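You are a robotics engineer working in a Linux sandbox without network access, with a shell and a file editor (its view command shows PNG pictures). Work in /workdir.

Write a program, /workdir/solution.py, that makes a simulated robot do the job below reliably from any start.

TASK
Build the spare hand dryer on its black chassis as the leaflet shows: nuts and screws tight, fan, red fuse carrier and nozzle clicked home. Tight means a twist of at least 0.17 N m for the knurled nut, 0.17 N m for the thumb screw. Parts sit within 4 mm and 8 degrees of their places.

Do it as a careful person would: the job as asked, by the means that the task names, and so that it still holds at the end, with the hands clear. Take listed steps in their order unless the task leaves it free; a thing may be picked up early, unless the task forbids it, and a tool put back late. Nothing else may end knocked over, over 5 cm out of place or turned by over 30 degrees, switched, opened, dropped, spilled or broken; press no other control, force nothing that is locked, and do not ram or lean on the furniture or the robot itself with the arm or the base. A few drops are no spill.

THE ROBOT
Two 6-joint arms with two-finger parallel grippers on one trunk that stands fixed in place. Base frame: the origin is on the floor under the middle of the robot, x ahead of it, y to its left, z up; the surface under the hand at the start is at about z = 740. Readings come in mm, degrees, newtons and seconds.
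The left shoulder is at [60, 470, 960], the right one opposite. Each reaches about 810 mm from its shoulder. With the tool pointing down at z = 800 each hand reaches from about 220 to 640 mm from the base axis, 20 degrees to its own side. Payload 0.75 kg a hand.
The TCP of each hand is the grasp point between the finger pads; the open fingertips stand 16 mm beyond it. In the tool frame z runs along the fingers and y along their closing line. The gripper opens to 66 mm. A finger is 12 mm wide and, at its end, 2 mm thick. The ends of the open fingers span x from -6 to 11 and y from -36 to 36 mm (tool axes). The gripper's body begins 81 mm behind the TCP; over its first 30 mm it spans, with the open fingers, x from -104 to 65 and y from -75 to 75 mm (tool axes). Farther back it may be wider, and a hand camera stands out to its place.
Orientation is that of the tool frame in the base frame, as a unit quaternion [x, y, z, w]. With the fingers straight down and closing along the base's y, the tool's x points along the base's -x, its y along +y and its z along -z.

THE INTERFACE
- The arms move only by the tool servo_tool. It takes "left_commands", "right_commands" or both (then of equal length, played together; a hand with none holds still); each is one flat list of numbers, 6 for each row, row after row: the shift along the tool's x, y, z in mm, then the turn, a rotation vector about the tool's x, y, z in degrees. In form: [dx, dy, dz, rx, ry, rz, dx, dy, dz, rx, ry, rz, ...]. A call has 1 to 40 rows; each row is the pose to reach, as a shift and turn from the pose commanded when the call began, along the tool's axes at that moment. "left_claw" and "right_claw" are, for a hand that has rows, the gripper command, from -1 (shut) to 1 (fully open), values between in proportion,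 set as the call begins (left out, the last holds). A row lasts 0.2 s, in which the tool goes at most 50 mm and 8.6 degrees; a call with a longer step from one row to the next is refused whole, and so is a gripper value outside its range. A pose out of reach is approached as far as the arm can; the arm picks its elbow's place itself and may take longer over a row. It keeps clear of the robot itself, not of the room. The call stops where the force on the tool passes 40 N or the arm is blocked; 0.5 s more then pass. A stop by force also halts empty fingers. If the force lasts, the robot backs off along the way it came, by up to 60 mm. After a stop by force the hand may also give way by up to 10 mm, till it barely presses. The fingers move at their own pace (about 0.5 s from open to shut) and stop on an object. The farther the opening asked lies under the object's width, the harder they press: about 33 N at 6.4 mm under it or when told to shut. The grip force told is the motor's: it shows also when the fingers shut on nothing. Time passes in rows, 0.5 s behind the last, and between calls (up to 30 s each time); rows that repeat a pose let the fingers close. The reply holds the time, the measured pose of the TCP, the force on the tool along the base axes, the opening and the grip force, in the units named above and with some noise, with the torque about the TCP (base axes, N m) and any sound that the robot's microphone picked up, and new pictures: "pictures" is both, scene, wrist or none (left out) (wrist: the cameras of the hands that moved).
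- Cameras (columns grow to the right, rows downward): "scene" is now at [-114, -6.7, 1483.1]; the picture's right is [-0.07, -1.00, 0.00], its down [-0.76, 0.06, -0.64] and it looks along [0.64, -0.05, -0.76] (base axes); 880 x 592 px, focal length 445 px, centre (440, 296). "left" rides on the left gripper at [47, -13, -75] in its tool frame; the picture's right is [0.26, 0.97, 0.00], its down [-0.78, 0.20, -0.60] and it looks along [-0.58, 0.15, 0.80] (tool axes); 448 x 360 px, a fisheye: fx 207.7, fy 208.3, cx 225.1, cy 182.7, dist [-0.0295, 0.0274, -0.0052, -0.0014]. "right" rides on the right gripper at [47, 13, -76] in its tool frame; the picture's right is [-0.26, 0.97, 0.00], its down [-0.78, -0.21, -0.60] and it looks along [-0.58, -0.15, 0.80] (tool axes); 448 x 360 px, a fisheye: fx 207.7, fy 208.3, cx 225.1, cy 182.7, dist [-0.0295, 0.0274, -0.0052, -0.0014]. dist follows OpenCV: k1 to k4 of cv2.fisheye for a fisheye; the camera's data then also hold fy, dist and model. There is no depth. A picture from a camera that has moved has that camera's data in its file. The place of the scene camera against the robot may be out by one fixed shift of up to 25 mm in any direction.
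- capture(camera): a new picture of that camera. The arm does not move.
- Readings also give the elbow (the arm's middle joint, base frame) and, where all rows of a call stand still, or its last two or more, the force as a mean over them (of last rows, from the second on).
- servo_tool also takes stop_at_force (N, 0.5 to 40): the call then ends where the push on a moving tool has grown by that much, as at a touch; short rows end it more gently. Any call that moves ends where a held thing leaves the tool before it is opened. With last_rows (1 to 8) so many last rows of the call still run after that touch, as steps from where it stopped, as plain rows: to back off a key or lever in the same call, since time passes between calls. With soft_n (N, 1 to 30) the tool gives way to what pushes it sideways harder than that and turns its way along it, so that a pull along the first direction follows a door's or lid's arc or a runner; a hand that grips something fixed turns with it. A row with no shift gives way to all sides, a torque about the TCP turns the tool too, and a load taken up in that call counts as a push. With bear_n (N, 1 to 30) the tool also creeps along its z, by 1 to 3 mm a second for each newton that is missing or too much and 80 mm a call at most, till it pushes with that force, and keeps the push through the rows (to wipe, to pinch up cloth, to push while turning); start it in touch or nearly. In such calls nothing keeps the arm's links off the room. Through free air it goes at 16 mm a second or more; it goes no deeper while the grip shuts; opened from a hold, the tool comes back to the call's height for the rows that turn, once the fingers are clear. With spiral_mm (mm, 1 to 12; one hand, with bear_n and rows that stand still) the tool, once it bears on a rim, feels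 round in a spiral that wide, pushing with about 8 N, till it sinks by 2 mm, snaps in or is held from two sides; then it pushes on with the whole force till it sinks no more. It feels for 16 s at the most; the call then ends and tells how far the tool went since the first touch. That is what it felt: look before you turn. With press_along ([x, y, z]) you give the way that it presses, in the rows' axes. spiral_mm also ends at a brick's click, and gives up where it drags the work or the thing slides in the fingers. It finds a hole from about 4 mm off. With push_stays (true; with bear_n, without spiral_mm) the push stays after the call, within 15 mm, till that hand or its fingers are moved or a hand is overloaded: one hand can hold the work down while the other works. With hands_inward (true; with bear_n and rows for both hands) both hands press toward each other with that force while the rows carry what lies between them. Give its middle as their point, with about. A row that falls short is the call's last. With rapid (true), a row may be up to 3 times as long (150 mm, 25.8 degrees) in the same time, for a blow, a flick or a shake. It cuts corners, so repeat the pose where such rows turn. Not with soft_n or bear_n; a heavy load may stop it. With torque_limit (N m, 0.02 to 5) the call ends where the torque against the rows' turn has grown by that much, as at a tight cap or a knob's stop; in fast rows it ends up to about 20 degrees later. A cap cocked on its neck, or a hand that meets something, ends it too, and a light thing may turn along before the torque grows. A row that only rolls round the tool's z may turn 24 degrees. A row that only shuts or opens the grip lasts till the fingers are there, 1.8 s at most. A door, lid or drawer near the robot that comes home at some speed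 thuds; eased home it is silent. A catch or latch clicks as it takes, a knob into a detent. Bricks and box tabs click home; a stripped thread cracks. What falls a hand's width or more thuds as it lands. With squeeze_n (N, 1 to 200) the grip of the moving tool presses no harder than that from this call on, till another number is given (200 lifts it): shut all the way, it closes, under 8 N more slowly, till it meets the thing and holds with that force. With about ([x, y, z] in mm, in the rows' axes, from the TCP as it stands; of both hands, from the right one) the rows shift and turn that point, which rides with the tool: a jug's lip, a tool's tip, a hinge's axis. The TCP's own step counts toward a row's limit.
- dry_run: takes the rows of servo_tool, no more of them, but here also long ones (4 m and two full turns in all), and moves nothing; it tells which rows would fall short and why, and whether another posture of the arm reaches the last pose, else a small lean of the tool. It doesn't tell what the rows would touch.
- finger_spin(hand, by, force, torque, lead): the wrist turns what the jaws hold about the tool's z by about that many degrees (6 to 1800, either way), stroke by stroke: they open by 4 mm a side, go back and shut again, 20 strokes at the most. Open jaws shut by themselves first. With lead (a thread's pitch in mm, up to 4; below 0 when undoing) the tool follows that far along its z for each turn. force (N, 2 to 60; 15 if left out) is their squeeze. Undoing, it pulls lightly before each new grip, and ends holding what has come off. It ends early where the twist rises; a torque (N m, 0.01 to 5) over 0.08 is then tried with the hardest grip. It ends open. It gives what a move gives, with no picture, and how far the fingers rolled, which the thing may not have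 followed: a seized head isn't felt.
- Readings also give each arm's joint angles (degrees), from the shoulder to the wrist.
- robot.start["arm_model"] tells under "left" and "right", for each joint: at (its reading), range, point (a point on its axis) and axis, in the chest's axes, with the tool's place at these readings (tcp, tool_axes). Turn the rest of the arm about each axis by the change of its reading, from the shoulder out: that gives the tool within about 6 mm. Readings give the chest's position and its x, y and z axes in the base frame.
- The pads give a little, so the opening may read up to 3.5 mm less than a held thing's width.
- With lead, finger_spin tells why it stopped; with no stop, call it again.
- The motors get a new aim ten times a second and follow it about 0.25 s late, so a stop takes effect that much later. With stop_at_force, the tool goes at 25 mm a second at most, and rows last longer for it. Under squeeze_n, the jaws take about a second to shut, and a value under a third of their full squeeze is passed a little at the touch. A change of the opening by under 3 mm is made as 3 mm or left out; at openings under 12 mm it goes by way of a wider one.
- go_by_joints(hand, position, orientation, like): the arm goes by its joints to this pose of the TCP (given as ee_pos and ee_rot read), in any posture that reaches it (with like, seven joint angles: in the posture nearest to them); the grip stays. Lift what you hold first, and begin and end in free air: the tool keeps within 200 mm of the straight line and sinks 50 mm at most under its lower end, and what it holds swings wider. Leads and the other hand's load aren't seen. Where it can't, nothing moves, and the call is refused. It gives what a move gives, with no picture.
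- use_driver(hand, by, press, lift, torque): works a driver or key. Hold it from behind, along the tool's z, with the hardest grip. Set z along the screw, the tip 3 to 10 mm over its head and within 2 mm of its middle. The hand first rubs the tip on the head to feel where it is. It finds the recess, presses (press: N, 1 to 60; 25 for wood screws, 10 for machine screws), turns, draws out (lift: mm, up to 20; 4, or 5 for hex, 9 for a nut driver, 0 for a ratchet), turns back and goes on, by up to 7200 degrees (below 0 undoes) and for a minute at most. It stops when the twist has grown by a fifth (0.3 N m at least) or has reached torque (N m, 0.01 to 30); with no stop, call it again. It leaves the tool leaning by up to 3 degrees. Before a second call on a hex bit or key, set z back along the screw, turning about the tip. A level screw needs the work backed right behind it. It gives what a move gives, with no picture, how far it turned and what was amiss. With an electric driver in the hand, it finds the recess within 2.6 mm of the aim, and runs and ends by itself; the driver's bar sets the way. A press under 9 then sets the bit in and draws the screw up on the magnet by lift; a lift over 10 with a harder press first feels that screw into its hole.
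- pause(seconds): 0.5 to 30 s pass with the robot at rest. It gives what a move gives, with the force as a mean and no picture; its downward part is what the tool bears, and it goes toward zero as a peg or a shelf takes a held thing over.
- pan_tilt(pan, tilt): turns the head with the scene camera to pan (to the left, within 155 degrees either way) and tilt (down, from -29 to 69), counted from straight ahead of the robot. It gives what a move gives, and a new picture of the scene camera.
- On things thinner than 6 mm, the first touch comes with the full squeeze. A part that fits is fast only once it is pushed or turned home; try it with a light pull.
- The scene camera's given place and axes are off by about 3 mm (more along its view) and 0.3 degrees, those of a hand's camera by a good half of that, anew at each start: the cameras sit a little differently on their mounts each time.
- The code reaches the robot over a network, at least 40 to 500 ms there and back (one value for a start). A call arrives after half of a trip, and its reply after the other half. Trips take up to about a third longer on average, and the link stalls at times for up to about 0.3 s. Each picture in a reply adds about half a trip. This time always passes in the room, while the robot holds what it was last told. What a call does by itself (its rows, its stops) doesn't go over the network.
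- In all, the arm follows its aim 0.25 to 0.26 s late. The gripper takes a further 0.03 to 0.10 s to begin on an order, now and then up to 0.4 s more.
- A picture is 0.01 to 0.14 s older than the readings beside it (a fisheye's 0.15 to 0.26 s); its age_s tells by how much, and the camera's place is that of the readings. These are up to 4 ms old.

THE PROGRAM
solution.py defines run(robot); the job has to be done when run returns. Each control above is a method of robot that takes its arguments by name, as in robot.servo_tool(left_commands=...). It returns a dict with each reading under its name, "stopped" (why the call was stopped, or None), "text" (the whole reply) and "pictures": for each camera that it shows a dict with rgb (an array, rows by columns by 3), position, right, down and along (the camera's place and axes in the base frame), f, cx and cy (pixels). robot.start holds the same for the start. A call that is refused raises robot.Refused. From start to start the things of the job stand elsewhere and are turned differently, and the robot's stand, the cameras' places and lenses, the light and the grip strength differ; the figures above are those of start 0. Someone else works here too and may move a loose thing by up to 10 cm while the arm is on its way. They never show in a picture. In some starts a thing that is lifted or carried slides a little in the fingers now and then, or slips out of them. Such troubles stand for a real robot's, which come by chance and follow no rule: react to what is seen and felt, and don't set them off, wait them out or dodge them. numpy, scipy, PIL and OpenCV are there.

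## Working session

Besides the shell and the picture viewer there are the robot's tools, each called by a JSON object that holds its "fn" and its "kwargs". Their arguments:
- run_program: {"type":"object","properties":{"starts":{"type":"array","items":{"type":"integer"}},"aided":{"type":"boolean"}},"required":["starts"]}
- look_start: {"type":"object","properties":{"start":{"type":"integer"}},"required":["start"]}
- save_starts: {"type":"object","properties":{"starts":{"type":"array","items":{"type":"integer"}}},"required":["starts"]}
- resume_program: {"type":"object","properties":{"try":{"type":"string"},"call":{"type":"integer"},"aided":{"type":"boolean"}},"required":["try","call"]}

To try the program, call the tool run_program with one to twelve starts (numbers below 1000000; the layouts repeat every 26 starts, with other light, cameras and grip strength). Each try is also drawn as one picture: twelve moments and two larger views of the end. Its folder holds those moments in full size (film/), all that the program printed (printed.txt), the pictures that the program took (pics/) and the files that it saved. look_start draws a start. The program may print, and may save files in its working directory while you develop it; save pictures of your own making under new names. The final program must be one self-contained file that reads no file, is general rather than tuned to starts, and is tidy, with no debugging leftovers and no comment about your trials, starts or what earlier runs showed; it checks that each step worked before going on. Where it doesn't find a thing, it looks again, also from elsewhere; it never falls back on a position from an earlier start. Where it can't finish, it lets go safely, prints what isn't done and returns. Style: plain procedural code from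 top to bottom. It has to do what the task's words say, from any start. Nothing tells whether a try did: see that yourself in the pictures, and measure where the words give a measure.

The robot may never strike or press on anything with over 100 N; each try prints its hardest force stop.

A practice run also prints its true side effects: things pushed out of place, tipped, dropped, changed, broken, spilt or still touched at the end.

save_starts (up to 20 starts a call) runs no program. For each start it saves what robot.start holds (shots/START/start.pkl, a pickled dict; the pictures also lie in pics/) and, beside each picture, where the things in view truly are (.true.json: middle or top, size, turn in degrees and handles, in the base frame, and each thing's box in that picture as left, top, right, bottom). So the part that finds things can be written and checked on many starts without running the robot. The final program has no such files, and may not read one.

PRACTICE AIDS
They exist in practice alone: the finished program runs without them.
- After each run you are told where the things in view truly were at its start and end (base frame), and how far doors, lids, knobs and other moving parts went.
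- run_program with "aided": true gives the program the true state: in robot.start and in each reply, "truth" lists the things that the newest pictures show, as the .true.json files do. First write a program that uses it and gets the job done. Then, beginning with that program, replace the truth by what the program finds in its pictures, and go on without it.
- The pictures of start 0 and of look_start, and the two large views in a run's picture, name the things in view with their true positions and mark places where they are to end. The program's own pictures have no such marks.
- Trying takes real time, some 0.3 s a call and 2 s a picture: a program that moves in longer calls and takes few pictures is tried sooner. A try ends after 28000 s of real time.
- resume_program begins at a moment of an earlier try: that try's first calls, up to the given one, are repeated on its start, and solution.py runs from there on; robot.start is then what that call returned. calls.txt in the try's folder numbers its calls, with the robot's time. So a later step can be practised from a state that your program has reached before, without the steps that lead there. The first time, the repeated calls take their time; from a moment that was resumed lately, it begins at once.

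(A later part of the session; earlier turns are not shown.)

```bash
cd /workdir; cat src/85_handling.py src/86_room.py
```

```text
# ---------------------------------------------------------------- seeing things again, close to the hand

def best_fit(form, seeds, views, spread, expected):
    """The best of the fits from several seeds, and how well it suits the views."""
    found = []
    for seed in seeds:
        pose, _, matched, length = fit(form, seed, views, spread, (6, 4, 3, 2, 2), expected)
        score = suits(form, pose, views)[0][0] + matched - 0.4 * length
        found.append((score, score / (length + 60), pose))
    return max(found, key=lambda entry: entry[0])[:0:-1]


def seen_again(view, part, pose, reach=6):
    """Where a view shows a part that should be at about this pose, and how well. Only large things
    tell their height in a single view."""
    form, view = part['kind']['form'], dict(view, blockers=blockers(part))
    spread = np.diag(np.square([reach / 2, reach / 2, 0.15, 0.3, 0.3, reach / 2]))
    if part['kind']['radius'] > 100:
        spread += spread_seen(view, pose)
    turned = [nudge(pose, np.r_[0, 0, 0, 0, 0, angle]) for angle in np.arange(-(reach // 6), reach // 6 + 1) * 2]
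    return best_fit(form, [pose] + slide(form, turned, [view], reach, reach / 8)[:1 + reach // 12], [view], spread, pose)


def move_work(part, seen):
    """Slides the chassis, with all that is on it, so that this part of it is where it was seen."""
    motion = nudge(part['pose'], gap(part['pose'], seen) * (1, 1, 0, 0, 0, 1)) @ inv(part['pose'])
    for other in PARTS:
        if other['placed']:
            other['pose'] = motion @ other['pose']


def glimpse(view, base, reach):
    """Where the view shows this part of the work, if it does; the work is then taken to stand there."""
    seen, _ = seen_again(view, base, base['pose'], reach)
    matched, length = fit(base['kind']['form'], seen, [dict(view, blockers=blockers(base))], JITTER, [2])[2:]
    print('   sight', base['kind']['name'], gap(base['pose'], seen), round(matched / length, 2), round(length))
    if matched > 0.35 * length:
        move_work(base, seen)
        return seen


def sight(view, base):
    for reach in (6, 20):
        seen = glimpse(view, base, reach)
        if seen is not None:
            return seen
    raise Trouble('the %s does not show' % base['kind']['name'])


def find_work():
    """Sees from two sides where the work stands after it may have been pushed."""
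    base, views = work(), []
    for _ in range(2):
        views.append(look(middle_of(base['kind'], base['pose']), 125 + base['kind']['radius'], views, lift=25, skip=base))
        glimpse(views[-1], base, 40)


def feel_load(arm, view, looseness):
    """Mends the hold by where the view shows the part between the fingers; by much only if it has clearly slid."""
    form, tool = arm['held']['kind']['form'], view['tool']
    pads, pose = tool @ shift(*PAD), tool @ arm['hold']
    carry = lever(pads[:3, 3] - pose[:3, 3]) @ np.kron(np.eye(2), tool[:3, :3])
    firm, loose = [carry @ np.diag(np.square(spread)) @ carry.T
                   for spread in (looseness * np.array([1, 0.3, 0.5, 1, 3, 1.5]), [5, 0.4, 4, 2, 12, 5])]
    slips = products(shift(*grid([-5, 0, 5], [0], [-4, 0, 4]).T), turn('y', [-14, 0, 14]))
    slips = np.vstack([slips, turn('z', [-12, -6, 6, 12])])
    seen, quality = best_fit(form, [pose], [view], firm, pose)
    slid, slid_quality = best_fit(form, pads @ slips @ inv(pads) @ pose, [view], loose, pose)
    print('   hold', untwist(inv(pads) @ seen @ inv(pose) @ pads), round(quality, 2), opening_of(arm), untwist(inv(pads) @ slid @ inv(pose) @ pads).round(1), round(slid_quality, 2))
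    if slid_quality > max(1.25 * quality + 0.2, 0.3):
        seen = slid
    arm['hold'], arm['held']['pose'] = inv(tool) @ seen, seen


# ---------------------------------------------------------------- taking and putting down

def opening_of(arm):
    return float(reading(arm, 'opening'))


def load_pose(arm):
    return tool_pose(arm) @ arm['hold']


def has_hold(arm, width):
    return -6 < opening_of(arm) - width < 4


def check_grip(arm):
    if not has_hold(arm, arm['width']):
        raise Trouble('the %s is not in the fingers' % arm['held']['kind']['name'])


def way_out(tool, distance):
    """The shift upward, square to the closing line, by which the fingers leave or meet a part."""
    return shift(*distance * unit((0, 0, 1) - tool[2, 1] * tool[:3, 1]))


def pick(arm, part, grip, pose):
    """Takes the part, which should be at this pose, with this grip; another time, others are preferred."""
    kind = part['kind']
    part['flaws'][:, grip] += 10
    part['flaws'][list(ARMS).index(arm['name'])] += 8
    grip, width = kind['grips'][grip], kind['widths'][grip]
    tool = pose @ grip
    above = max(30, apply(pose, kind['form']['corners'])[:, 2].max() - apply(tool, PAD)[0, 2] + 22)
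    use(arm)
    travel(arm, solve(arm, way_out(tool, above) @ tool), opening=opening_for(width))
    seen, quality = seen_again(snap(arm), part, pose)
    print('   seen', gap(pose, seen), round(quality, 2))
    if quality < 0.3:
        raise Trouble('the %s is not where it was' % kind['name'])
    tool = seen @ grip
    settle(arm, way_out(tool, above - 10) @ tool, 2.0)
    move(arm, way_out(tool, 2) @ tool, 10)
    settle(arm, tool, 1.2)
    print('   at', gap(tool @ shift(*PAD), tool_pose(arm) @ shift(*PAD)))
    stay(arm, opening=0)
    hold = inv(tool_pose(arm)) @ seen
    arm.update(held=part, width=width, taken=tool, stops=0, hold=shift(y=-apply(hold @ grip, PAD)[0, 1]) @ hold)
    check_grip(arm)
    move(arm, way_out(tool, 20) @ tool, 10)
    part.update(placed=False, turns=0)
    check_grip(arm)
    feel_load(arm, snap(arm), 1)


def let_go(arm):
    """Opens the fingers and takes them up off the part."""
    part, pose = arm['held'], load_pose(arm)
    move(arm, tool_pose(arm), free=False)
    part['pose'], arm['held'] = pose, None
    stay(arm, opening=opening_for(arm['width']))
    move(arm, shift(z=25) @ tool_pose(arm), 10)


def check_room(arm, goal, height):
    """Makes sure that the hand can bring its load, as that is held now, to a goal from so far above."""
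    tool = goal @ inv(arm['hold'])
    room = headroom(relief(0, arm['held']), tool[None], hand_points(opening_of(arm)))[0]
    if room < -6 or leeway(solve(arm, shift(z=height) @ tool)) < -4.5:
        raise Trouble('the hand cannot get there with the %s held so' % arm['held']['kind']['name'])


def carry_over(arm, goal, height):
    """Carries the load to so far above a goal, and looks at it there."""
    check_room(arm, goal, height)
    travel(arm, solve(arm, shift(z=height) @ goal @ inv(arm['hold'])))
    check_grip(arm)
    view = snap(arm)
    feel_load(arm, view, 0.4)
    check_room(arm, goal, height)
    return view


def lower(arm, goal, overdrive=2.0):
    """Lowers the load to a goal on which it is to rest. Returns how far above it that ends."""
    for height in (3, -overdrive):
        if gap(goal, load_pose(arm))[2] > height + 2:
            move(arm, shift(z=height) @ goal @ inv(arm['hold']), 5, free=False)
    print('   lowered', gap(goal, load_pose(arm)), reading(arm, 'wrist_force'))
    return gap(goal, load_pose(arm))[2]


def set_down(arm, goal):
    carry_over(arm, goal, 12)
    settle(arm, shift(z=5) @ goal @ inv(arm['hold']), 2.0)
    lower(arm, goal, 1.5)
    part = arm['held']
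    let_go(arm)
    part['pose'] = nudge(goal, gap(goal, part['pose']) * (1, 1, 0, 0, 0, 1))


def put_back(arm):
    """Sets the load down at a free spot that suits the grip; failing that, where it was taken."""
    part = arm['held']
    poses, risks = stages(part)
    poses, risks = products(poses, part['kind']['spins']), np.repeat(risks, len(part['kind']['spins']))
    costs = risks + tool_costs(arm, poses @ inv(arm['hold']), opening_for(arm['width']), (relief(3, part), relief(9, part)), 8)
    if costs.min(initial=NEVER) < 70:
        set_down(arm, poses[costs.argmin()])
    else:
        travel(arm, solve(arm, shift(z=12) @ arm['taken']))
        move(arm, shift(z=1) @ arm['taken'], 5, free=False)
        let_go(arm)


def free_hands():
    """After trouble: puts a load down, or lets go of it if it has reached its seat or is stuck, and opens the fingers."""
    for arm in ARMS.values():
        part = arm['held']
        if part is None:
            if opening_of(arm) > 1.5 and reading(arm, 'grip_force') > 2:
                stay(arm, opening=opening_of(arm) + 10)
        elif part['placed'] or arm['stops'] > 1:
            let_go(arm)
        elif has_hold(arm, arm['width']):
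            put_back(arm)
        else:
            if opening_of(arm) > 1.5 and norm(gap(arm['taken'], tool_pose(arm))[:3]) > 35:
                travel(arm, solve(arm, shift(z=20) @ arm['taken']))
            let_go(arm)
            part['pose'] = shift(*middle_of(part['kind'], part['pose'])[:2])


def outward(arm, point):
    return unit((point + STATE['origin'][:3, 3] - arm['shoulder']) * (1, 1, 0))


def take_thread(arm):
    """Gives a screw a little turn, and pulls till it rises, or till the force shows that its thread has caught."""
    tool, axis = tool_pose(arm), load_pose(arm)[:3, 3]
    tools = products(shift(*axis), turn('z', [-6, -12, -18]), shift(*-axis), tool)
    arm['held']['placed'] = True
    glide(arm, [(solve(arm, shift(z=-3) @ tools), 6)], free=False)
    low = load_pose(arm)[2, 3]
    move(arm, shift(z=4.5) @ tools[-1], 4, free=False)
    for _ in range(6):
        caught = bool(load_pose(arm)[2, 3] - low < 3.5)
        print('   pull', round(low - axis[2], 1), round(load_pose(arm)[2, 3] - low, 1), reading(arm, 'wrist_force')[2])
        if not caught or reading(arm, 'wrist_force')[2] < -8.5:
            break
        send(arm, [arm['command'] - 2 * lean_for(arm, PAD)] * 2)
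    arm['held'].update(placed=caught, home=caught)
    return caught


def land(arm, goal, mouth, offsets):
    """Lands the load lightly on the mouth of its seat, so far above the goal, once for each offset
    from the middle, till it sinks in."""
    out = outward(arm, goal[:3, 3])
    aim = np.r_[-1.2 * out, 0, 0, 0]
    for x, y in offsets:
        tool = nudge(goal, aim + (x, y, 0, 0, 0, 0)) @ inv(arm['hold'])
        below = max(mouth + 2 - gap(goal, load_pose(arm))[2], 0)
        up = solve(arm, np.array([shift(z=below) @ tool_pose(arm), shift(z=mouth + 5) @ tool]))
        down = solve(arm, shift(z=np.linspace(mouth + 5, mouth - 6, 4)) @ tool)
        glide(arm, [(up, 6), (down, 4)], free=False)
        check_grip(arm)
        miss = gap(goal, load_pose(arm))
        print('   land', miss - (0, 0, mouth, 0, 0, 0), reading(arm, 'wrist_force')[2])
        if miss[2] < mouth - 2 and (arm['held']['kind']['form'] is not SCREW or take_thread(arm)):
            return True
        aim += 0.4 * (np.r_[0.7 * out + (x, y, 0), 0, 0, 0] - miss) * (1, 1, 0, 0, 0, 1)
    return False


# ---------------------------------------------------------------- making room for the hands

# The ways to drag the chassis: by which post, and by what offset. How it then turns goes by the radius of its friction.
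DRAGS = [((*post, 83), distance * way) for distance in (22, 36, 48) for way in ROUND[::2, :3, 0] for post in POSTS]
FRICTION_RADIUS = 140


def dragged(post, offset):
    """The pose of the chassis after a post is dragged by an offset."""
    pose = named('chassis')[0]['pose']
    reach = pose[:3, :3] @ post * (1, 1, 0)
    around = np.cross((0, 0, 1), reach)
    spin = around @ offset / (FRICTION_RADIUS ** 2 + reach @ reach)
    return nudge(pose, np.r_[offset - spin * around, 0, 0, np.degrees(spin)])


def supposing(pose, question):
    """The answer to a question if the chassis were at this pose."""
    chassis = named('chassis')[0]
    was = chassis['pose']
    move_work(chassis, pose)
    answer = question()
    move_work(chassis, was)
    return answer


def best_drag(post, offset):
    """The cost, the arm and the tool's first pose for a drag; the chassis must stay near its place and push nothing."""
    end = dragged(post, offset)
    loose = [part for part in PARTS if not part['home'] and part['pose'] is not None]
    if work()['kind']['form'] is COVER or norm(end[:2, 3]) > 44 or any(
            (abs(apply(inv(end) @ part['pose'], part['kind']['points'])[:, :2]) < (106, 91)).all(1).any() for part in loose):
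        return NEVER, None, None
    tools = products(named('chassis')[0]['pose'], shift(*post), ROUND, turn('y', np.arange(135, 226, 5)), shift(*-PAD))

    def costs_at(way):
        maps = relief(3), relief(9)
        return [tool_costs(arm, shift(*way + (0, 0, 14)) @ tools, 26, maps) for arm in ARMS.values()]

    costs = np.maximum(costs_at(0 * offset), supposing(end, lambda: costs_at(offset)))
    side, tool = np.unravel_index(costs.argmin(), costs.shape)
    return costs.min(), list(ARMS.values())[side], tools[tool]


def drag(post, offset):
    """Takes the chassis by a post and drags it, bearing some of its weight; the command leads ever more,
    till the hand has got there."""
    _, arm, tool = best_drag(post, offset)
    if arm is None:
        raise Trouble('no hand can drag the chassis')
    chassis = named('chassis')[0]
    grip = inv(chassis['pose']) @ tool
    use(arm)
    travel(arm, solve(arm, shift(z=30) @ tool), opening=26)
    tool = sight(snap(arm), chassis) @ grip
    settle(arm, shift(z=18) @ tool, 1.5)
    move(arm, tool, 6)
    stay(arm, opening=0)
    if not has_hold(arm, 12):
        raise Trouble('the fingers missed the post')
    start = tool_pose(arm)
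    try:
        send(arm, arm['command'] - np.linspace(3, 9, 3)[:, None] * lean_for(arm, PAD))
        for _ in range(6):
            lead = arm['command'] - joints(arm) + 0.7 * (solve(arm, shift(*offset) @ start) - joints(arm))
            send(arm, np.linspace(arm['command'], joints(arm) + np.clip(lead, -6.5, 6.5), 9)[1:])
            print('   drag', gap(shift(*offset) @ start, tool_pose(arm)), reading(arm, 'wrist_force'))
            if norm(gap(shift(*offset) @ start, tool_pose(arm))[:2]) < 5:
                break
        move(arm, tool_pose(arm), free=False)
    finally:
        move_work(chassis, dragged(post, gap(start @ shift(*PAD), tool_pose(arm) @ shift(*PAD))[:3] * (1, 1, 0)))
    stay(arm, opening=26)
    move(arm, shift(z=30) @ tool_pose(arm), 10)
    find_work()


def put_aside(part, shunned):
    cost, arm, grip, start, end, _ = plan(part, shunned=shunned)
    print('  aside', part['kind']['name'], round(cost))
    if cost >= NEVER:
        raise Trouble('the %s cannot be put aside' % part['kind']['name'])
    pick(arm, part, grip, start)
    set_down(arm, end)


def in_the_way(others, is_blocked):
    """Those of the other parts that must go for a block to end; None if that is of no help."""
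    poses, culprits = [other['pose'] for other in others], []
    for other in others:
        other['pose'] = None
    hopeless = is_blocked()
    for other, pose in zip(others, poses):
        other['pose'] = pose
        if not hopeless and is_blocked():
            other['pose'] = None
            culprits.append(other)
    for other, pose in zip(others, poses):
        other['pose'] = pose
    return None if hopeless else culprits


def best_clearing(others, is_blocked):
    """The fewest of the other parts that must go for a block to end, and the drag that it may take as well."""
    culprits, chosen = in_the_way(others, is_blocked), None
    for post, offset in DRAGS if culprits is None else []:
        def stays_blocked():
            return best_drag(post, offset)[0] >= NEVER or any(supposing(dragged(post, share * offset), is_blocked) for share in (1, 0.8))

        found = in_the_way(others, stays_blocked)
        if found is not None and (chosen is None or len(found) < len(culprits)):
            culprits, chosen = found, (post, offset)
        if culprits == []:
            break
    return culprits, chosen


def make_room(part, seat, is_blocked):
    """Puts aside what keeps the hands from a part or its seat, and drags the chassis if need be. Returns whether it could."""
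    places = [part['pose'][:3, 3], seat[:3, 3]]
    others = [other for other in PARTS if not other['home'] and other is not part and other['flaws'].size
              and min(norm(other['pose'][:3, 3] - place) for place in places) < 220 + other['kind']['radius']]
    culprits, chosen = best_clearing(others, is_blocked)
    if culprits and plan(culprits[0], shunned=places)[0] >= NEVER:
        culprits, chosen = best_clearing([other for other in others if plan(other, shunned=places)[0] < NEVER], is_blocked)
    print('  room', chosen, culprits and [other['kind']['name'] for other in culprits])
    for other in culprits or []:
        put_aside(other, places)
    if chosen:
        drag(*chosen)
    return culprits is not None
```

```bash
cd /workdir; cat src/87_fastening.py src/90_steps.py; cat dev/harness.py dev/y7.py dev/build.sh
```

```text
# ---------------------------------------------------------------- clicking parts home

TIP_CORNERS = np.array([(-1.0, 0, 15), (8.9, 0, 15)])


def spot_of(arm, part, step, expected, reach):
    """The place at which the hand's camera sees a part that is at its seat. A shiny part may mirror
    the dark hand; it is then placed by what it sits on."""
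    view, height = snap(arm), gap(seat_of(step), expected)[2]
    seen, quality = seen_again(view, part, expected, reach)
    if quality < SURE:
        seen = shift(z=height) @ sight(view, named(step['base'])[0]) @ step['seat']
    else:
        seen = fit(part['kind']['form'], seen, [view], [3, 3, 2, 0.3, 0.3, 1], (3, 2, 2, 2), expected)[0]
    print('   spot', round(part['turns'], 2), gap(expected, seen)[:3], gap(seat_of(step), seen)[:3], round(quality, 2))
    return seen[:3, 3]


def best_pressing(point):
    """The arm and the tool pose that set a corner of the shut fingertips on a point, and that corner."""
    maps, best = (relief(3), relief(9)), (NEVER, None, None, None)
    tools = products(ROUND, turn('y', np.arange(135, 226, 5)))
    corners = TIP_CORNERS[apply(tools, TIP_CORNERS)[..., 2].argmin(1)]
    tools = shift(*point) @ tools @ shift(*-corners.T)
    for arm in ARMS.values():
        costs = tool_costs(arm, shift(z=6) @ tools, 0, maps) + 0.5 * abs(solve(arm, tools)[:, 3])
        if costs.min() < best[0]:
            best = costs.min(), arm, tools[costs.argmin()], corners[costs.argmin()]
    if best[1] is None:
        raise Trouble('no hand can press there')
    return best[1:]


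def press(arm, point, depth):
    """Presses a point of the tool straight down, ever harder, till there is a click or the point gives way."""
    command, lean, start = arm['command'], lean_for(arm, point), tool_pose(arm) @ shift(*point)
    for force in range(5, 40, 5):
        send(arm, command + np.linspace(force - 4, force, 4)[:, None] * lean)
        moved = gap(start, tool_pose(arm) @ shift(*point))
        print('   press', force, moved[:3], reading(arm, 'wrist_force'))
        if STATE['clicked'] or norm(moved[:2]) > 6 or moved[2] < -depth - 4:
            break


def click(part, step):
    """Presses on the middle of a part with the fingertips, unless it has clicked already."""
    if not STATE['clicked']:
        arm, tool, corner = best_pressing(apply(part['pose'], (0, 0, step['top']))[0])
        use(arm)
        travel(arm, solve(arm, shift(z=22) @ tool), opening=40)
        expected = part['pose']
        tool = shift(*(spot_of(arm, part, step, expected, 6) - expected[:3, 3])[:2]) @ tool
        stay(arm, opening=0)
        settle(arm, shift(z=6) @ tool, 1.5)
        move(arm, shift(z=-3) @ tool, 4, free=False)
        press(arm, corner, step['rest'])
        move(arm, tool_pose(arm), free=False)
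        move(arm, shift(z=25) @ tool_pose(arm), 10)
    if not STATE['clicked']:
        part['home'] = False
        raise Trouble('the %s has not clicked' % step['name'])
    part['pose'] = seat_of(step)


# ---------------------------------------------------------------- tightening nuts and screws

STEP = 5
SPINS = turn('z', -np.arange(0, 720, STEP))
SHORT_STROKE = 8
PITCH = 1.0
TIGHT = 0.17
FIRM = 0.08
# Turns from where a thread catches: the strokes go gingerly from the first of these on, the part sits
# at the second, and by the third the fingers have slipped on it for more than a whole turn.
NEARLY_DOWN, DOWN, OVERRUN = 5.4, 6.2, 7.4


def best_stroke(part, step):
    """The best clockwise sweep round an upright part: the arm, its first grip in the part's frame, and the spins."""
    maps, best = (relief(3, part), relief(7, part)), (-NEVER / 2, None, None, SPINS[:0])
    height, width = apply(part['kind']['grips'][0], PAD)[0, 2], part['kind']['widths'][0]
    for arm in ARMS.values():
        for pitch in range(-50, 51, 5):
            grips = SPINS @ shift(z=height) @ turn('y', 180 + pitch) @ shift(*-PAD)
            tools = shift(*seat_of(step)[:3, 3]) @ grips
            costs = tool_costs(arm, tools, width + 10, maps)
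            costs[1:] += NEVER * (abs(np.diff(solve(arm, tools), axis=0)).max(1) > 3 * STEP)
            for count in range(5, 38):
                worth = 80 * np.log(count) - np.lib.stride_tricks.sliding_window_view(costs, count).max(1)
                if worth.max() > best[0]:
                    best = worth.max(), arm, grips[worth.argmax()], SPINS[:count]
    return best[1:]


def sweep(arm, tools, **options):
    """Goes through the tool poses. Returns the anticlockwise torque on the hand about the upright through
    its pads, the joints' friction included."""
    glide(arm, [(solve(arm, tools), 20)], **options)
    return (reading(arm, 'ft_torque') - np.cross(tool_pose(arm)[:3, :3] @ PAD / 1000, reading(arm, 'wrist_force')))[2]


def feel_friction(arm, part, turning, leg_steps):
    """Cuts the stroke into legs, and goes through it twice above the part to feel the joints' friction in each."""
    count, tools = len(turning['spins']) - 1, shift(z=18) @ part['pose'] @ turning['spins'] @ turning['grip']
    turning['legs'] = np.array_split(np.arange(1, count + 1), -(-count // leg_steps))
    turning['idle'] = [[] for _ in turning['legs']]
    settle(arm, tools[0], 1.8)
    for _ in range(2):
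        for leg, idle in zip(turning['legs'], turning['idle']):
            idle.append(sweep(arm, tools[leg]))
        sweep(arm, tools[::-1])
    settle(arm, shift(z=-4) @ tools[0], 1.8)
    move(arm, shift(z=-17) @ tools[0], 5)


def stroke(arm, part, turning):
    """Turns the part through the legs of a stroke and comes back. The fingers take a fresh grip after a leg in which
    they may have slipped or the pads wandered, and the pivot is moved to where they wander least."""
    width, gripped_at = part['kind']['widths'][0], None
    for leg, idle in zip(turning['legs'], turning['idle']):
        if gripped_at is None:
            gripped_at = leg[0] - 1
            tools = part['pose'] @ shift(*turning['pivot']) @ SPINS @ shift(*-turning['pivot']) @ turning['grip']
            settle(arm, tools[gripped_at], 1.8)
        part['turns'] += len(leg) * STEP / 360
        pressed = shift(z=-1 if part['turns'] < 3 else 0) @ tools[leg]
        felt = sweep(arm, pressed, free=False, wait=2 * (gripped_at == leg[0] - 1), opening=0)
        if not has_hold(arm, width):
            part['home'] = part['turns'] > 1
            raise Trouble('the fingers missed the %s' % part['kind']['name'])
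        twist_felt = felt - np.percentile(idle[-12:], 70)
        wander = gap(tools[leg[-1]] @ shift(*PAD), tool_pose(arm) @ shift(*PAD))[:3] * (1, 1, 0)
        print('   leg', leg[-1], round(part['turns'], 2), round(felt, 2), round(twist_felt, 2), wander[:2].round(1))
        if part['turns'] > NEARLY_DOWN:
            part['twists'].append(twist_felt)
        else:
            idle.append(felt)
        fresh = twist_felt >= FIRM or norm(wander) > 3 or part['turns'] > DOWN
        if fresh or leg is turning['legs'][-1]:
            chord = (EYE - SPINS[leg[-1] - gripped_at])[:3, :3]
            turning['pivot'] = np.clip(turning['pivot'] + 0.6 * wander @ chord / (chord[0] @ chord[0] + 0.3), -6, 6)
            gripped_at = None
        if is_tight(part) or leg is turning['legs'][-1]:
            break
        if fresh:
            stay(arm, opening=width + 10)
    sweep(arm, tools[leg[-1]::-1], wait=2, opening=width + 10)


def is_tight(part):
    """Whether enough of the last grips have met a firm twist. It takes more of them if none read as tight,
    for the twist eases before it can be read."""
    firm = [felt for felt in part['twists'][-20:] if felt >= FIRM]
    return part['turns'] > OVERRUN or part['turns'] > DOWN and len(firm) >= (7 if max(firm, default=0) >= TIGHT else 13)


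def turn_down(part, step):
    """Turns a nut or screw down, stroke by stroke, and on with the hardest grip till it is tight.
    The strokes make the work creep: the hand aims against that, and leaves off if it has crept far."""
    if len(best_stroke(part, step)[2]) < SHORT_STROKE:
        make_room(part, seat_of(step), lambda: len(best_stroke(part, step)[2]) < SHORT_STROKE)
    arm, grip, spins = best_stroke(part, step)
    if arm is None:
        raise Trouble('no hand can turn the %s' % step['name'])
    print('   turning', arm['name'], len(spins), angle_between(grip[:3, 2], (0, 0, -1)).round())
    turning = dict(grip=grip, spins=spins, pivot=np.zeros(3))
    part['pose'] = shift(*seat_of(step)[:3, 3])
    use(arm)
    travel(arm, solve(arm, shift(z=step['rest'] + 20) @ part['pose'] @ grip), opening=part['kind']['widths'][0] + 10)
    leg_steps, look_at, spots = None, 0, []
    while not is_tight(part):
        if part['turns'] >= look_at:
            height = seat_of(step)[2, 3] + max(step['rest'] - PITCH * part['turns'], 0)
            spots.append(spot_of(arm, part, step, shift(*part['pose'][:2, 3], height), 10))
            crept = (spots[-1] - spots[0]) * (1, 1, 0)
            if norm(crept) > 10:
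                break
            part['pose'] = shift(*spots[-1] - crept / max(2.5, norm(crept) / 2.2))
            look_at = part['turns'] + (0.2 if part['turns'] > DOWN else 0.4)
        wanted = 4 if part['turns'] + len(spins) * STEP / 360 > NEARLY_DOWN + 0.3 else 9
        if leg_steps != wanted:
            leg_steps = wanted
            feel_friction(arm, part, turning, leg_steps)
        stroke(arm, part, turning)
    move(arm, shift(z=25) @ tool_pose(arm), 10)
    print('   twists', np.round(part['twists'][-24:], 2), round(part['turns'], 2))


def tighten(part, step):
    """Tightens a nut or screw, and sees that it has gone down."""
    while not is_tight(part):
        turn_down(part, step)
        if not is_tight(part):
            find_work()
    pose = seen_at_seat(part, step, 0)
    if not is_seated(part, pose, seat_of(step), 0):
        caught = gap(seat_of(step), pose)[2] < step['rest'] - 1
        part.update(pose=pose, turns=NEARLY_DOWN if caught else 0, twists=[], home=caught)
        raise Trouble('the %s has not gone down its thread' % step['name'])
    part['pose'] = seat_of(step)


# ---------------------------------------------------------------- the leaflet's steps

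def make_step(name, base, seat, mouth, rest=0.0, fasten=None, top=None):
    """The seat is the part's pose in its base's frame. Coming down, the part meets the mouth of the seat so far
    above that, and stays at rest till it is fastened. A click takes a press on its top."""
    return dict(name=name, base=base, seat=seat, mouth=mouth, rest=rest, fasten=fasten, top=top)


STEPS = [*[make_step('motor mount', 'chassis', shift(*stud, 16), 26) for stud in STUDS],
         make_step('motor', 'chassis', shift(46, 0, 28) @ turn('z', 90), 14),
         *[make_step('knurled nut', 'chassis', shift(*stud, 31.2), 10.3, 6.3, tighten) for stud in STUDS],
         make_step('fan wheel', 'chassis', shift(46, 0, 64), 13.5, 1.5, click, 15.7),
         make_step('air filter', 'chassis', shift(-28.2, -66, 4), 12),
         make_step('heater cassette', 'chassis', shift(-32.2, 0, 4) @ turn('z', 90), 12),
         make_step('fuse carrier', 'chassis', shift(-68.2, 60, 5) @ turn('z', 90), 11, 7, click, 27.8),
         make_step('capacitor', 'chassis', shift(-14.2, 62, 4), 12),
         make_step('sensor board', 'chassis', shift(-76.2, 0, 4) @ turn('z', 90), 12),
         make_step('cover', 'chassis', shift(z=3), 13),
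         *[make_step('thumb screw', 'cover', shift(*post, 82.7), 9, 5.6, tighten) for post in POSTS],
         make_step('nozzle', 'cover', shift(-36, 0, 92) @ turn('z', 90), 15, 5.5, click, 26)]
ATTEMPTS = 10
# Where to land a part, from the seat's middle: there first, then in widening rings.
LANDINGS = [[(0, 0)] * 4] + [radius * ROUND[first::4, :2, 0] for radius, first in [(0.8, 0), (0.8, 2), (1.7, 1), (2.5, 3)]]


def seat_of(step):
    return named(step['base'])[0]['pose'] @ step['seat']


def fetch(part, step):
    """Takes the part in a grip that suits its seat, over stages if need be. Returns the arm and
    the look-alike of the seat to bring it to."""
    for _ in range(6):
        cost, arm, grip, start, end, is_seat = plan(part, seat_of(step))
        if cost < NEVER:
            print('  plan', round(cost), arm['name'], is_seat, angle_between((end @ part['kind']['grips'][grip])[:3, 2], (0, 0, -1)).round())
            pick(arm, part, grip, start)
            if is_seat:
                return arm, inv(seat_of(step)) @ end
            set_down(arm, end)
        elif not make_room(part, seat_of(step), lambda: plan(part, seat_of(step))[0] >= NEVER):
            break
    raise Trouble('no hand can bring the %s to its place' % step['name'])


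def insert(part, step):
    """Brings a part to its seat and leaves it there. The fuse carrier tips easily, so it is pressed while still held."""
    arm, alike = fetch(part, step)
    base, STATE['clicked'] = named(step['base'])[0], False
    for offsets in LANDINGS:
        view = carry_over(arm, seat_of(step) @ alike, step['mouth'] + 10)
        goal = (base['pose'] if step['name'] == 'cover' else sight(view, base)) @ step['seat'] @ alike
        settle(arm, shift(z=step['mouth'] + 8) @ goal @ inv(arm['hold']), 2.0)
        if land(arm, goal, step['mouth'], offsets):
            part['placed'] = True
            if not part['home']:
                lower(arm, shift(z=step['rest']) @ goal)
            if part['kind']['form'] is FUSE:
                press(arm, PAD, step['rest'] - 2)
            let_go(arm)
            return
    raise Trouble('the %s does not go into its place' % step['name'])


def is_seated(part, pose, seat, rest):
    """Whether a part at this pose is in its seat, or straight over it by no more than rest."""
    off, angle = misfit(part['kind'], pose, shift(z=np.clip(gap(seat, pose)[2], 0, rest)) @ seat)
    return off < 3 and angle < 5


def seen_at_seat(part, step, rest):
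    """How the part lies at its seat, by two views, or by more if it does not look seated."""
    kind, base, pose, views = part['kind'], named(step['base'])[0], part['pose'], []
    for count in range(4):
        view = look(middle_of(kind, seat_of(step)), 125 + 1.3 * kind['radius'], views, 0.15, 12 + kind['radius'] / 8, part)
        if step['name'] != 'cover':
            seen = sight(view, base)
            view['pose'] = base['pose'] @ inv(seen) @ view['pose']
        views.append(dict(view, blockers=blockers(part)))
        if count:
            seeds = products(shift(z=np.linspace(0, step['mouth'], 5)), seat_of(step), turn('z', [0, -8, 8]))
            pose, quality = best_fit(kind['form'], [pose, *seeds], views, [2, 2, 6, 4, 4, 6], None)
            print('   seat', gap(seat_of(step), pose), round(quality, 2))
            if quality > 0.3 and is_seated(part, pose, seat_of(step), rest):
                return pose
    if quality < SURE:
        part['placed'] = part['home']
        raise Trouble('the %s does not show in its place' % step['name'])
    return pose


def check_seat(part, step):
    """Sees whether the part is in its seat or rests over it. A nut that has dropped past its thread is upside down."""
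    pose = seen_at_seat(part, step, step['rest'])
    part.update(pose=pose, home=is_seated(part, pose, seat_of(step), step['rest']))
    if part['kind']['form'] is NUT and not part['turns'] and is_seated(part, pose, seat_of(step), 0):
        part.update(pose=tidy(part['kind'], pose) @ shift(z=14) @ UPSIDE_DOWN, home=False)


def persist(task, *arguments):
    """Does a task, and after any trouble tries again with the hands free and aside."""
    for attempt in range(ATTEMPTS):
        try:
            if attempt:
                free_hands()
                use(None)
            return task(*arguments)
        except Trouble as trouble:
            print('Trouble: %s.' % trouble)
    raise Trouble('it does not work')


def install(step):
    """Carries out a step from how things stand."""
    if step['part'] is not None:
        find_work()
    watch(step['part'])
    if step['part'] is None:
        step['part'] = min((part for part in named(step['name']) if not part['home']), key=lambda part: plan(part, seat_of(step))[0])
    part = step['part']
    if part['placed'] and not part['home']:
        check_seat(part, step)
    for _ in range(3):
        if not part['home']:
            insert(part, step)
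        if not part['home']:
            check_seat(part, step)
    if not part['home']:
        raise Trouble('the %s does not sit in its place' % step['name'])
    if step['fasten']:
        step['fasten'](part, step)


def run(robot):
    steps = [dict(step, part=None) for step in STEPS]
    try:
        wake(robot)
        persist(find_chassis)
        for arm in ARMS.values():
            persist(calibrate, arm)
        persist(take_stock)
        while steps:
            persist(install, steps[0])
            print('Done: %s.' % steps.pop(0)['name'])
    except Trouble:
        print('Giving up. Not done: %s.' % ', '.join(step['name'] for step in steps))
    for _ in range(3):
        try:
            free_hands()
            use(None)
            return
        except Trouble as trouble:
            print('Trouble: %s.' % trouble)

# ---- development harness
import pickle, time, traceback, sys, os, resource
np.set_printoptions(precision=2, suppress=True, linewidth=170)
T0 = time.time(); LIMIT = [3.2 * 3600]; COUNT = [0]; TRUTH = [None]
class Abort(BaseException): pass
def put(name, thing):
    with open(name + '.stream', 'ab') as f: pickle.dump(thing, f)
def stream(path):
    with open(path, 'rb') as f:
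        while True:
            try: yield pickle.load(f)
            except EOFError: return
_print = print
def print(*a, **k):
    with open('debug.txt', 'a') as f: _print('%4d' % COUNT[0], *a, file=f)
def tell(*a): _print(*a); print(*a)
def snapshot():
    ps = [dict(p, kind=p['kind']['name'], flaws=None, twists=list(p['twists'])) for p in PARTS]
    arms = {n: dict(a, held=None if a['held'] is None else [p is a['held'] for p in PARTS].index(True), sightings=[]) for n, a in ARMS.items()}
    return dict(parts=ps, arms=arms, state={k: v for k, v in STATE.items() if k not in ('robot', 'reading', 'scene')}, n=COUNT[0])
_call = call
def call(control, **kw):
    t = time.time()
    put('snaps', snapshot())
    if t - T0 > LIMIT[0]: raise Abort()
    r = _call(control, **kw); COUNT[0] += 1
    put('log', (control, kw, {k: v for k, v in r.items() if k not in ('pictures',)}, time.time() - t, COUNT[0]))
    if r.get('truth'): TRUTH[0] = r['truth']
    if r.get('stopped'): print('STOPPED', r['stopped'])
    if r.get('heard'): print('HEARD', r['heard'])
    for k in r:
        if 'out of reach' in k: print('SHORT', r[k])
    return r
def keep(view, **extra):
    put('views', dict({k: v for k, v in view.items() if k not in ('tone', 'grain', 'hues', 'rgb', 'clear')}, rgb=view['rgb'].astype('u1'),
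        clear=np.packbits(view['clear'] > .5), call=COUNT[0], truth=TRUTH[0], parts=[(p['kind']['name'], p['pose']) for p in PARTS], **extra))
def checkpoint(name):
    print('@', name, 'clock %.0f' % STATE['reading']['clock'], 'real %.0f' % (time.time() - T0), 'cpu %.0f' % time.process_time(),
          'rss', resource.getrusage(resource.RUSAGE_SELF).ru_maxrss // 1024)
def restore(robot, name, n):
    path = '/workdir/runs/%s/snaps' % name
    c = pickle.load(open(path + '.pkl', 'rb'))[n] if os.path.exists(path + '.pkl') else [s for s in stream(path + '.stream') if s['n'] == n][-1]
    PARTS[:] = [dict(dict(dict(turns=0, twists=[], placed=p['home']), **p), kind=KINDS[p['kind']], flaws=KINDS[p['kind']]['flaws'].copy()) for p in c['parts']]
    ARMS.update({k: dict(dict(exact=True, taken=None), **dict(a, held=None if a['held'] is None else PARTS[a['held']])) for k, a in c['arms'].items()})
    STATE.update(c['state'], robot=robot, reading=robot.start); COUNT[0] = n
def compare():
    ts = TRUTH[0] or []; board = [t for t in ts if 'board' in t['name'] and 'sensor' not in t['name']]
    if not board: return
    o = np.array([board[0]['centre'][0] + 35, board[0]['centre'][1], 749.0]) - PARTS[0]['pose'][:3, 3]; bad = []
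    for p in PARTS[1:]:
        c = [t for t in ts if t['name'].endswith(p['kind']['name'])]
        if c and p['pose'] is not None:
            m = middle_of(p['kind'], p['pose']); t = min(c, key=lambda t: norm(t['centre'] - o - m)); d = t['centre'] - o - m
            if norm(d) > 3.5: bad.append('%s%s %s tilt %s' % (p['kind']['name'], '*' * p['home'], d.round(), t['tilt']))
    if bad: print('TRUTH', '; '.join(bad))
_snap, _scene_view, _watch, _take_stock, _persist, _run = snap, scene_view, watch, take_stock, persist, run
def snap(arm):
    v = _snap(arm); f = sys._getframe(1)
    keep(v, tag=(f.f_back if f.f_code.co_name == 'look' else f).f_code.co_name, held=arm['held'] and arm['held']['kind']['name'], hold=arm.get('hold')); return v
def scene_view():
    v = _scene_view(); keep(v, tag='scene'); STATE['truth'] = TRUTH[0]
    if STATE['scene'] is None and len(PARTS) > 1 and PARTS[1]['pose'] is not None: STATE['scene'] = v['tone']
    return v
def watch(*a):
    _watch(*a); TRUTH[0] = STATE.pop('truth', None); compare()
def take_stock():
    checkpoint('calibrated'); _take_stock(); checkpoint('stock')
def persist(task, *a):
    if task is not install: return _persist(task, *a)
    step = a[0]
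    try: _persist(task, step)
    except Exception as e:
        print('FAILED', step['name'], e)
        if not isinstance(e, Trouble): print(traceback.format_exc())
        try:
            free_hands()
        except Exception: print(traceback.format_exc())
        if step['name'] in ('cover', 'motor', 'motor mount'): raise Abort()
    checkpoint(step['name'])
def guarded(f, *a):
    try: f(*a)
    except Abort: print('ABORTED')
    except Exception: print(traceback.format_exc())
    put('snaps', snapshot()); checkpoint('end'); _print('real %.0f' % (time.time() - T0))
def run(robot): guarded(_run, robot)
LIMIT[0]=2.9*3600; ATTEMPTS=6
#!/bin/bash
cd /workdir; cat src/*.py dev/harness.py "$@" > solution.py; python3 -c "import ast;ast.parse(open('solution.py').read())"
```

```bash
cd /workdir; cat dev/mock.py; cat dev/i1.py; cat dev/lib.py; cat dev/p4.py
```

```text
# ideal robot, no pictures: catches plain errors and paths that the model itself calls collisions
exec(open('/workdir/dev/lay.py').read())
VERB=len(sys.argv)>2
_print=print
def print(*a,**k):
    if VERB or 'Trouble' in str(a[0]) or 'room' in str(a[0]) or 'aside' in str(a[0]): _print(*a)
N=[0,0]; LOW=[]
def publish(arm,q,opening=None):
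    r=STATE['reading']; n=arm['name']; T=forward(arm,q)
    a=np.zeros(7); a[[0,1,3,4,5,6]]=q*arm['signs']+JOINT_ZERO
    r[n+'_joint angles']=a; r[n+'_ee_pos']=T[:3,3]; r[n+'_wrist_force']=np.array([0,0,-9.]); r.setdefault(n+'_ft_torque',np.zeros(3)); r[n+'_grip_force']=0
    if opening is not None: r[n+'_opening']=opening
WIDTH=[20]; TURNED=[0]
def send(arm,commands,opening=None,**o):
    N[0]+=1+(len(commands)-1)//40; N[1]+=len(commands); commands=np.array(commands)
    rows=forward(arm,np.vstack([arm['command'],commands])); m=untwist(inv(rows[:-1])@rows[1:])
    if norm(m[:,:3],axis=1).max()>50 or norm(m[:,3:],axis=1).max()>8.6: _print('LONG ROW',sys._getframe(2).f_code.co_name)
    if leeway(commands+arm['sag']).min()<-5: _print('LEEWAY',leeway(commands+arm['sag']).min().round(1),[sys._getframe(k).f_code.co_name for k in (2,3,4)])
    who=[sys._getframe(k).f_code.co_name for k in (1,2,3)]
    if 'travel' in who:
        h=headroom(relief(0,arm['held']),tool_pose(arm,commands+arm['sag']),load_points(arm))
        if h[2:-2].min(initial=9)<-1 and h[2:-2].min()<min(h[0],h[-1])-1: 
            k=h.argmin(); P=apply(tool_pose(arm,commands[k]+arm['sag']),load_points(arm)); i=(P[:,2]-height_at(relief(0,arm['held']),P)).argmin()
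            _print('HIT',h.min().round(1),who,sys._getframe(4).f_code.co_name,arm['name'],arm['held'] and arm['held']['kind']['name'],P[i].round(),i>=len(hand_points(9)),k,len(h))
    arm['command']=commands[-1]
    if opening==0: opening=WIDTH[0]
    publish(arm,arm['command']+SAG,opening)
    who.append(sys._getframe(4).f_code.co_name)
    if 'stroke' in who: TURNED[0]+=1; STATE['reading'][arm['name']+'_ft_torque']=np.array([0,0,.6 if TURNED[0]>4 else .2])+np.cross(tool_pose(arm)[:3,:3]@PAD/1000,[0,0,-9.])
    elif 'feel_friction' in who: STATE['reading'][arm['name']+'_ft_torque']=np.array([0,0,.2])+np.cross(tool_pose(arm)[:3,:3]@PAD/1000,[0,0,-9.])
    if 'press' in who: STATE['clicked']=True
def snap(arm): return dict(tool=tool_pose(arm),pose=tool_pose(arm)@arm['mount'])
def seen_again(view,part,pose,reach=6): return pose,1
def sight(view,base): return base['pose']
def feel_load(arm,view,l): pass
def on_thread(arm,part,step):
    WIDTH[0]=23; part['turns']=max(part['turns'],5)
    part['pose']=shift(*seat_of(step)[:3,3])
def seen_at_seat(part,step,rest): return seat_of(step)
def glimpse(*a): pass
def watch(p): pass
def take_thread(arm): arm['held']['home']=True; return True
def check_seat(part,step):
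    views=[]
    for k in range(2): views.append(look(middle_of(part['kind'],seat_of(step)),125+1.3*part['kind']['radius'],views,.15,12+part['kind']['radius']/8,part))
    part.update(pose=shift(z=step['rest'])@seat_of(step),home=True,placed=True); TURNED[0]=0
_pick,_tighten=pick,tighten
_drag=drag
def drag(*a): WIDTH[0]=12; _drag(*a)
def pick(arm,part,grip,pose): WIDTH[0]=part['kind']['widths'][grip]; _pick(arm,part,grip,pose)
for s in eval(sys.argv[1]):
    layout(s); STATE['reading']={}; t0=time.time(); N[:]=0,0
    for a in ARMS.values():
        a.update(held=None,exact=True,sag=SAG,command=parking_joints(a)-SAG); publish(a,parking_joints(a),66)
    for st in STEPS:
        TURNED[0]=0
        try: persist(install,dict(st,part=None))
        except Trouble: _print('FAILED',st['name'])
    _print(s,'calls, rows',N,'%.0fs'%(time.time()-t0),flush=True)
exec(open('/workdir/dev/lib.py').read())
import re
names=sys.argv[2].split(',')
for d in sorted(glob.glob('/workdir/runs/'+sys.argv[1]+'*')):
    run=os.path.basename(d); jobs=[]
    for l in open(d+'/debug.txt'):
        m=re.match(r' *(\d+) +inspect ([a-z ]+) \[(.*?)\] (\d) ([-\d.]+) ([-\d.]+)',l)
        if m and m[2] in names: jobs.append((int(m[1]),m[2],np.array(m[3].split(),float),int(m[4]),m[5],m[6]))
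    L=load(run); V=[v for v in L['views'] if v['tag']=='inspect']
    for n,name,spot,k,q0,m0 in jobs[:int(sys.argv[3]) if len(sys.argv)>3 else 99]:
        recall(L,n-1); vs=[revive(v) for v in V if v['call']<=n][-k:]; kind=KINDS[name]
        ps=[p for p in named(name) if not p['home']]
        part=min(ps,key=lambda p: 30 if p['pose'] is None else norm(middle_of(kind,p['pose'])-spot))
        t=time.time(); q,m,pose=examine(kind,spot,vs,9+kind['radius']/6,part)
        tr=[x for v in vs for x in v['truth'] or [] if x['name'].endswith(name)]
        mid=middle_of(kind,pose)+STATE['origin'][:3,3]
        x=min(tr,key=lambda x:norm(x['centre']-mid)) if tr else None
        print(run[-3:],n,name,k,'was',q0,m0,'now %.2f %.2f'%(q,m),'tilt %.0f'%angle_between(pose[:3,2],(0,0,1)),'true',x and x['tilt'],x and (x['centre']-mid).round(),'%.0fs'%(time.time()-t),flush=True)
import glob,pickle,json,time,sys,os
for _f in sorted(glob.glob('/workdir/src/*.py')): exec(compile(open(_f).read(),_f,'exec'))
np.set_printoptions(precision=2, suppress=True, linewidth=170)
def tile(ims,n):
    ims=list(ims)
    while len(ims)%n: ims.append(ims[0]*0)
    return np.vstack([np.hstack(ims[i:i+n]) for i in range(0,len(ims),n)])
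def out(im,name='m'): cv2.imwrite(f'/workdir/pics/{name}.png',np.ascontiguousarray(np.clip(im,0,255).astype('u1')[...,::-1]))
def draw(view,items,z=2,centre=None,size=None,gamma=1,mask=False):
    im=255*(view['rgb']/255)**gamma
    if mask: im=im*(0.6+0.4*view['clear'][...,None])+(1-view['clear'][...,None])*np.array([0,0,60])
    o=np.zeros(2)
    if centre is not None:
        o=np.round(project(view,np.array(centre,float))-np.array(size)/z/2); w,h=size
    else: h,w=int(im.shape[0]*z),int(im.shape[1]*z)
    M=np.array([[z,0,-o[0]*z+(z-1)/2],[0,z,-o[1]*z+(z-1)/2]],float)
    im=np.clip(cv2.warpAffine(im.astype('f4'),M,(w,h),flags=cv2.INTER_CUBIC),0,255).astype('u1').copy()
    for k,(form,pose) in enumerate(items):
        U=seen_edges(form,pose,view)[1]
        for u in (U-o)*z+(z-1)/2:
            if abs(u).max()<1e4: cv2.circle(im,(int(round(u[0])),int(round(u[1]))),0 if z<3 else 1,[(255,0,0),(0,255,0),(0,255,255),(255,0,255)][k%4],-1)
    return im
def ortho(view,z,x0,x1,y0,y1,res):
    P=grid(np.arange(x1,x0,-res),np.arange(y1,y0,-res),[z]).reshape(len(np.arange(x1,x0,-res)),-1,3)
    return sample(view['rgb'],project(view,P))
def readtool(r,h):
    T=shift(*r[h+'_ee_pos']); T[:3,:3]=Rotation.from_quat(r[h+'_ee_rot']).as_matrix(); return T
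def bundle(make,par,groups,sig=2.0,rounds=(5,4,3,2,2,2),fixed=(),quiet=False):
    """groups: dict(views,pose,spread,arg,blockers). make(par,arg)->form"""
    keys=[k for k in par if k not in fixed]; par=dict(par); p0=dict(par)
    for g in groups: g.setdefault('exp',g['pose'])
    for R in rounds:
        cache={}
        A=np.eye(len(keys))/sig**2; b=np.array([p0[k]-par[k] for k in keys])/sig**2; ms=[]
        for g in groups:
            a=g.get('arg')
            if a not in cache:
                f=make(par,a); ds=[]
                for k in keys:
                    f2=make({**par,k:par[k]+1e-4},a)
                    ds.append((f2['edges'][:,0]-f['edges'][:,0])/1e-4 if f2['edges'].shape==f['edges'].shape and abs(f2['edges'][:,0]-f['edges'][:,0]).max()<1e-3 else 0*f['edges'][:,0])
                from scipy.spatial import cKDTree
                cache[a]=f,np.array(ds),cKDTree(f['edges'][:,0])
            f,ds,tree=cache[a]; bl=g.get('blockers',())
            g['pose'],_,m,t=fit(f,g['pose'],g['views'],g['spread'],(R,R,max(2,R-1)),g['exp']); T=g['pose']; g['m']=m/max(t,1); ms.append(g['m'])
            rows=[]
            for v in g['views']:
                P,U,J,N,ln,sg=seen_edges(f,T,v); off,sure=edge_offsets(v,U,N,sg,R)
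                i=tree.query(apply(inv(T),P))[1]; pull=np.einsum('ni,nij->nj',N,J)
                w=sure*np.minimum(ln,6)/3*(sample(v['clear'],U)>.99)/(1+(off/max(.6,R/3))**2)**2
                rows.append(np.c_[np.einsum('knj,nj->nk',ds[:,i],pull@T[:3,:3]),pull,np.radians(np.cross(P-T[:3,3],pull)),off]*np.sqrt(w)[:,None])
            r=np.vstack(rows); H=r.T@r; n=len(keys); pr=np.diag(1/np.square(g['spread']))
            H[n:-1,n:-1]+=pr; H[n:-1,-1]+=pr@gap(T,g['exp'])
            Q=H[:n,n:-1]@inv(H[n:-1,n:-1]); A+=H[:n,:n]-Q@H[n:-1,:n]; b+=H[:n,-1]-Q@H[n:-1,-1]
        d=np.linalg.solve(A,b); par.update({k:par[k]+x for k,x in zip(keys,d)})
    if not quiet: print({k:round(float(par[k]),2) for k in keys},'match',np.round(np.percentile(ms,[10,50,90]),2))
    return par
def revive(v):
    h,w=v['rgb'].shape[:2]
    pic=dict(rgb=v['rgb'],f=v['focal'][0],fy=v['focal'][1],cx=v['centre'][0]+.5,cy=v['centre'][1]+.5)
    if v['lens'] is not None: pic.update(model='fisheye',dist=v['lens'][:-1][::-1])
    n=make_view(pic,v['pose']); n.update({k:x for k,x in v.items() if k not in('rgb','clear')}); n['clear']=np.unpackbits(v['clear'])[:h*w].reshape(h,w).astype('f4'); return n
def stream(path):
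    with open(path, 'rb') as f:
        while True:
            try: yield pickle.load(f)
            except EOFError: return
def rundir(run): return '/workdir/runs/'+run if os.path.exists('/workdir/runs/'+run) else glob.glob(f'/workdir/runs/{run}*')[0]
def load(run):
    d=rundir(run)
    if os.path.exists(d+'/log.pkl'): return pickle.load(open(d+'/log.pkl','rb'))
    s=list(stream(d+'/snaps.stream'))
    return dict(log=list(stream(d+'/log.stream')),views=stream(d+'/views.stream'),snaps={x['n']:x for x in s},arms=s[-1]['arms'],origin=s[-1]['state']['origin'])
def recall(L,n):
    c=L['snaps'][n]
    PARTS[:] = [dict(dict(dict(turns=0, twists=[], placed=p['home']), **p), kind=KINDS[p['kind']], flaws=KINDS[p['kind']]['flaws'].copy()) for p in c['parts']]
    ARMS.update({k: dict(a, held=None if a['held'] is None else PARTS[a['held']]) for k, a in c['arms'].items()})
    STATE.update(c['state']); STATE['reading']=[e[2] for e in L['log'] if e[4]<=n and 'left_ee_pos' in e[2]][-1]
def raw(v): return dict(v,rgb=v['rgb'].astype('f4'))
def restore_ck(name):
    c = pickle.load(open('/workdir/ck/%s.pkl' % name, 'rb'))
    PARTS[:] = [dict(p, kind=KINDS[p['kind']]) for p in c['parts']]
    ARMS.update({n: dict(a, held=None if a['held'] is None else PARTS[a['held']]) for n, a in c['arms'].items()})
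    STATE.update(c['state'])
    if not named('chassis'): PARTS.insert(0, dict(kind=KINDS['chassis'], pose=EYE, home=True))
def named(n): return [p for p in PARTS if p['kind']['name'] == n]
exec(open('/workdir/dev/lay.py').read())
LOG=[]
def print(*a,**k):
    if k: __builtins__.print(*a,**k)
    else: LOG.append(a)
def pick(arm,part,grip,start): arm['held']=part
def set_down(arm,end): arm['held']['pose']=end; arm['held']=None
def drag(post,o):
    c=best_drag(post,o); LOG.append(('  drag',round(c[0]),c[1]['name'])); move_work(PARTS[0],dragged(post,o))
for s in eval(sys.argv[1]):
    o=layout(s); out_=[]; t0=time.time()
    for p in PARTS: p.setdefault('flaws',p['kind']['flaws'].copy())
    for st in STEPS:
        c=[p for p in named(st['name']) if not p['home']]
        if not c: out_.append('-'); continue
        part=min(c,key=lambda p:plan(p,seat_of(st))[0]) if len(c)>1 else c[0]
        LOG.clear(); txt=(st['name'].split()[-1][:4] if st['name'] in('motor mount','knurled nut','thumb screw') else st['name'][:4])+':'
        try: arm,_=fetch(part,st); arm['held']=None
        except Trouble as e: txt=txt.upper()+'FAIL'+str(e)[:25]
        part.update(pose=seat_of(st),home=True,placed=True); end=''
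        if st['fasten'] is tighten:
            try:
                if len(best_stroke(part, st)[2]) < SHORT_STROKE: make_room(part, seat_of(st), lambda: len(best_stroke(part, st)[2]) < SHORT_STROKE)
                arm,g,sp=best_stroke(part,st); end='(%s%d/%d)'%(arm['name'][0],5*len(sp)-5,angle_between(g[:3,2],(0,0,-1)).round())
            except Exception as e: end='(NONE!%s)'%e
        if st['fasten'] is click:
            try: best_pressing(apply(part['pose'], (0, 0, st['top']))[0])
            except Trouble: end='(NOPRESS!)'
        txt+='>'.join(str(a[1]) if 'plan' in a[0] else str(a) for a in LOG)+end
        out_.append(txt)
    print(s,o[:2],' '.join(out_),'%.0fs'%(time.time()-t0),flush=True)
```

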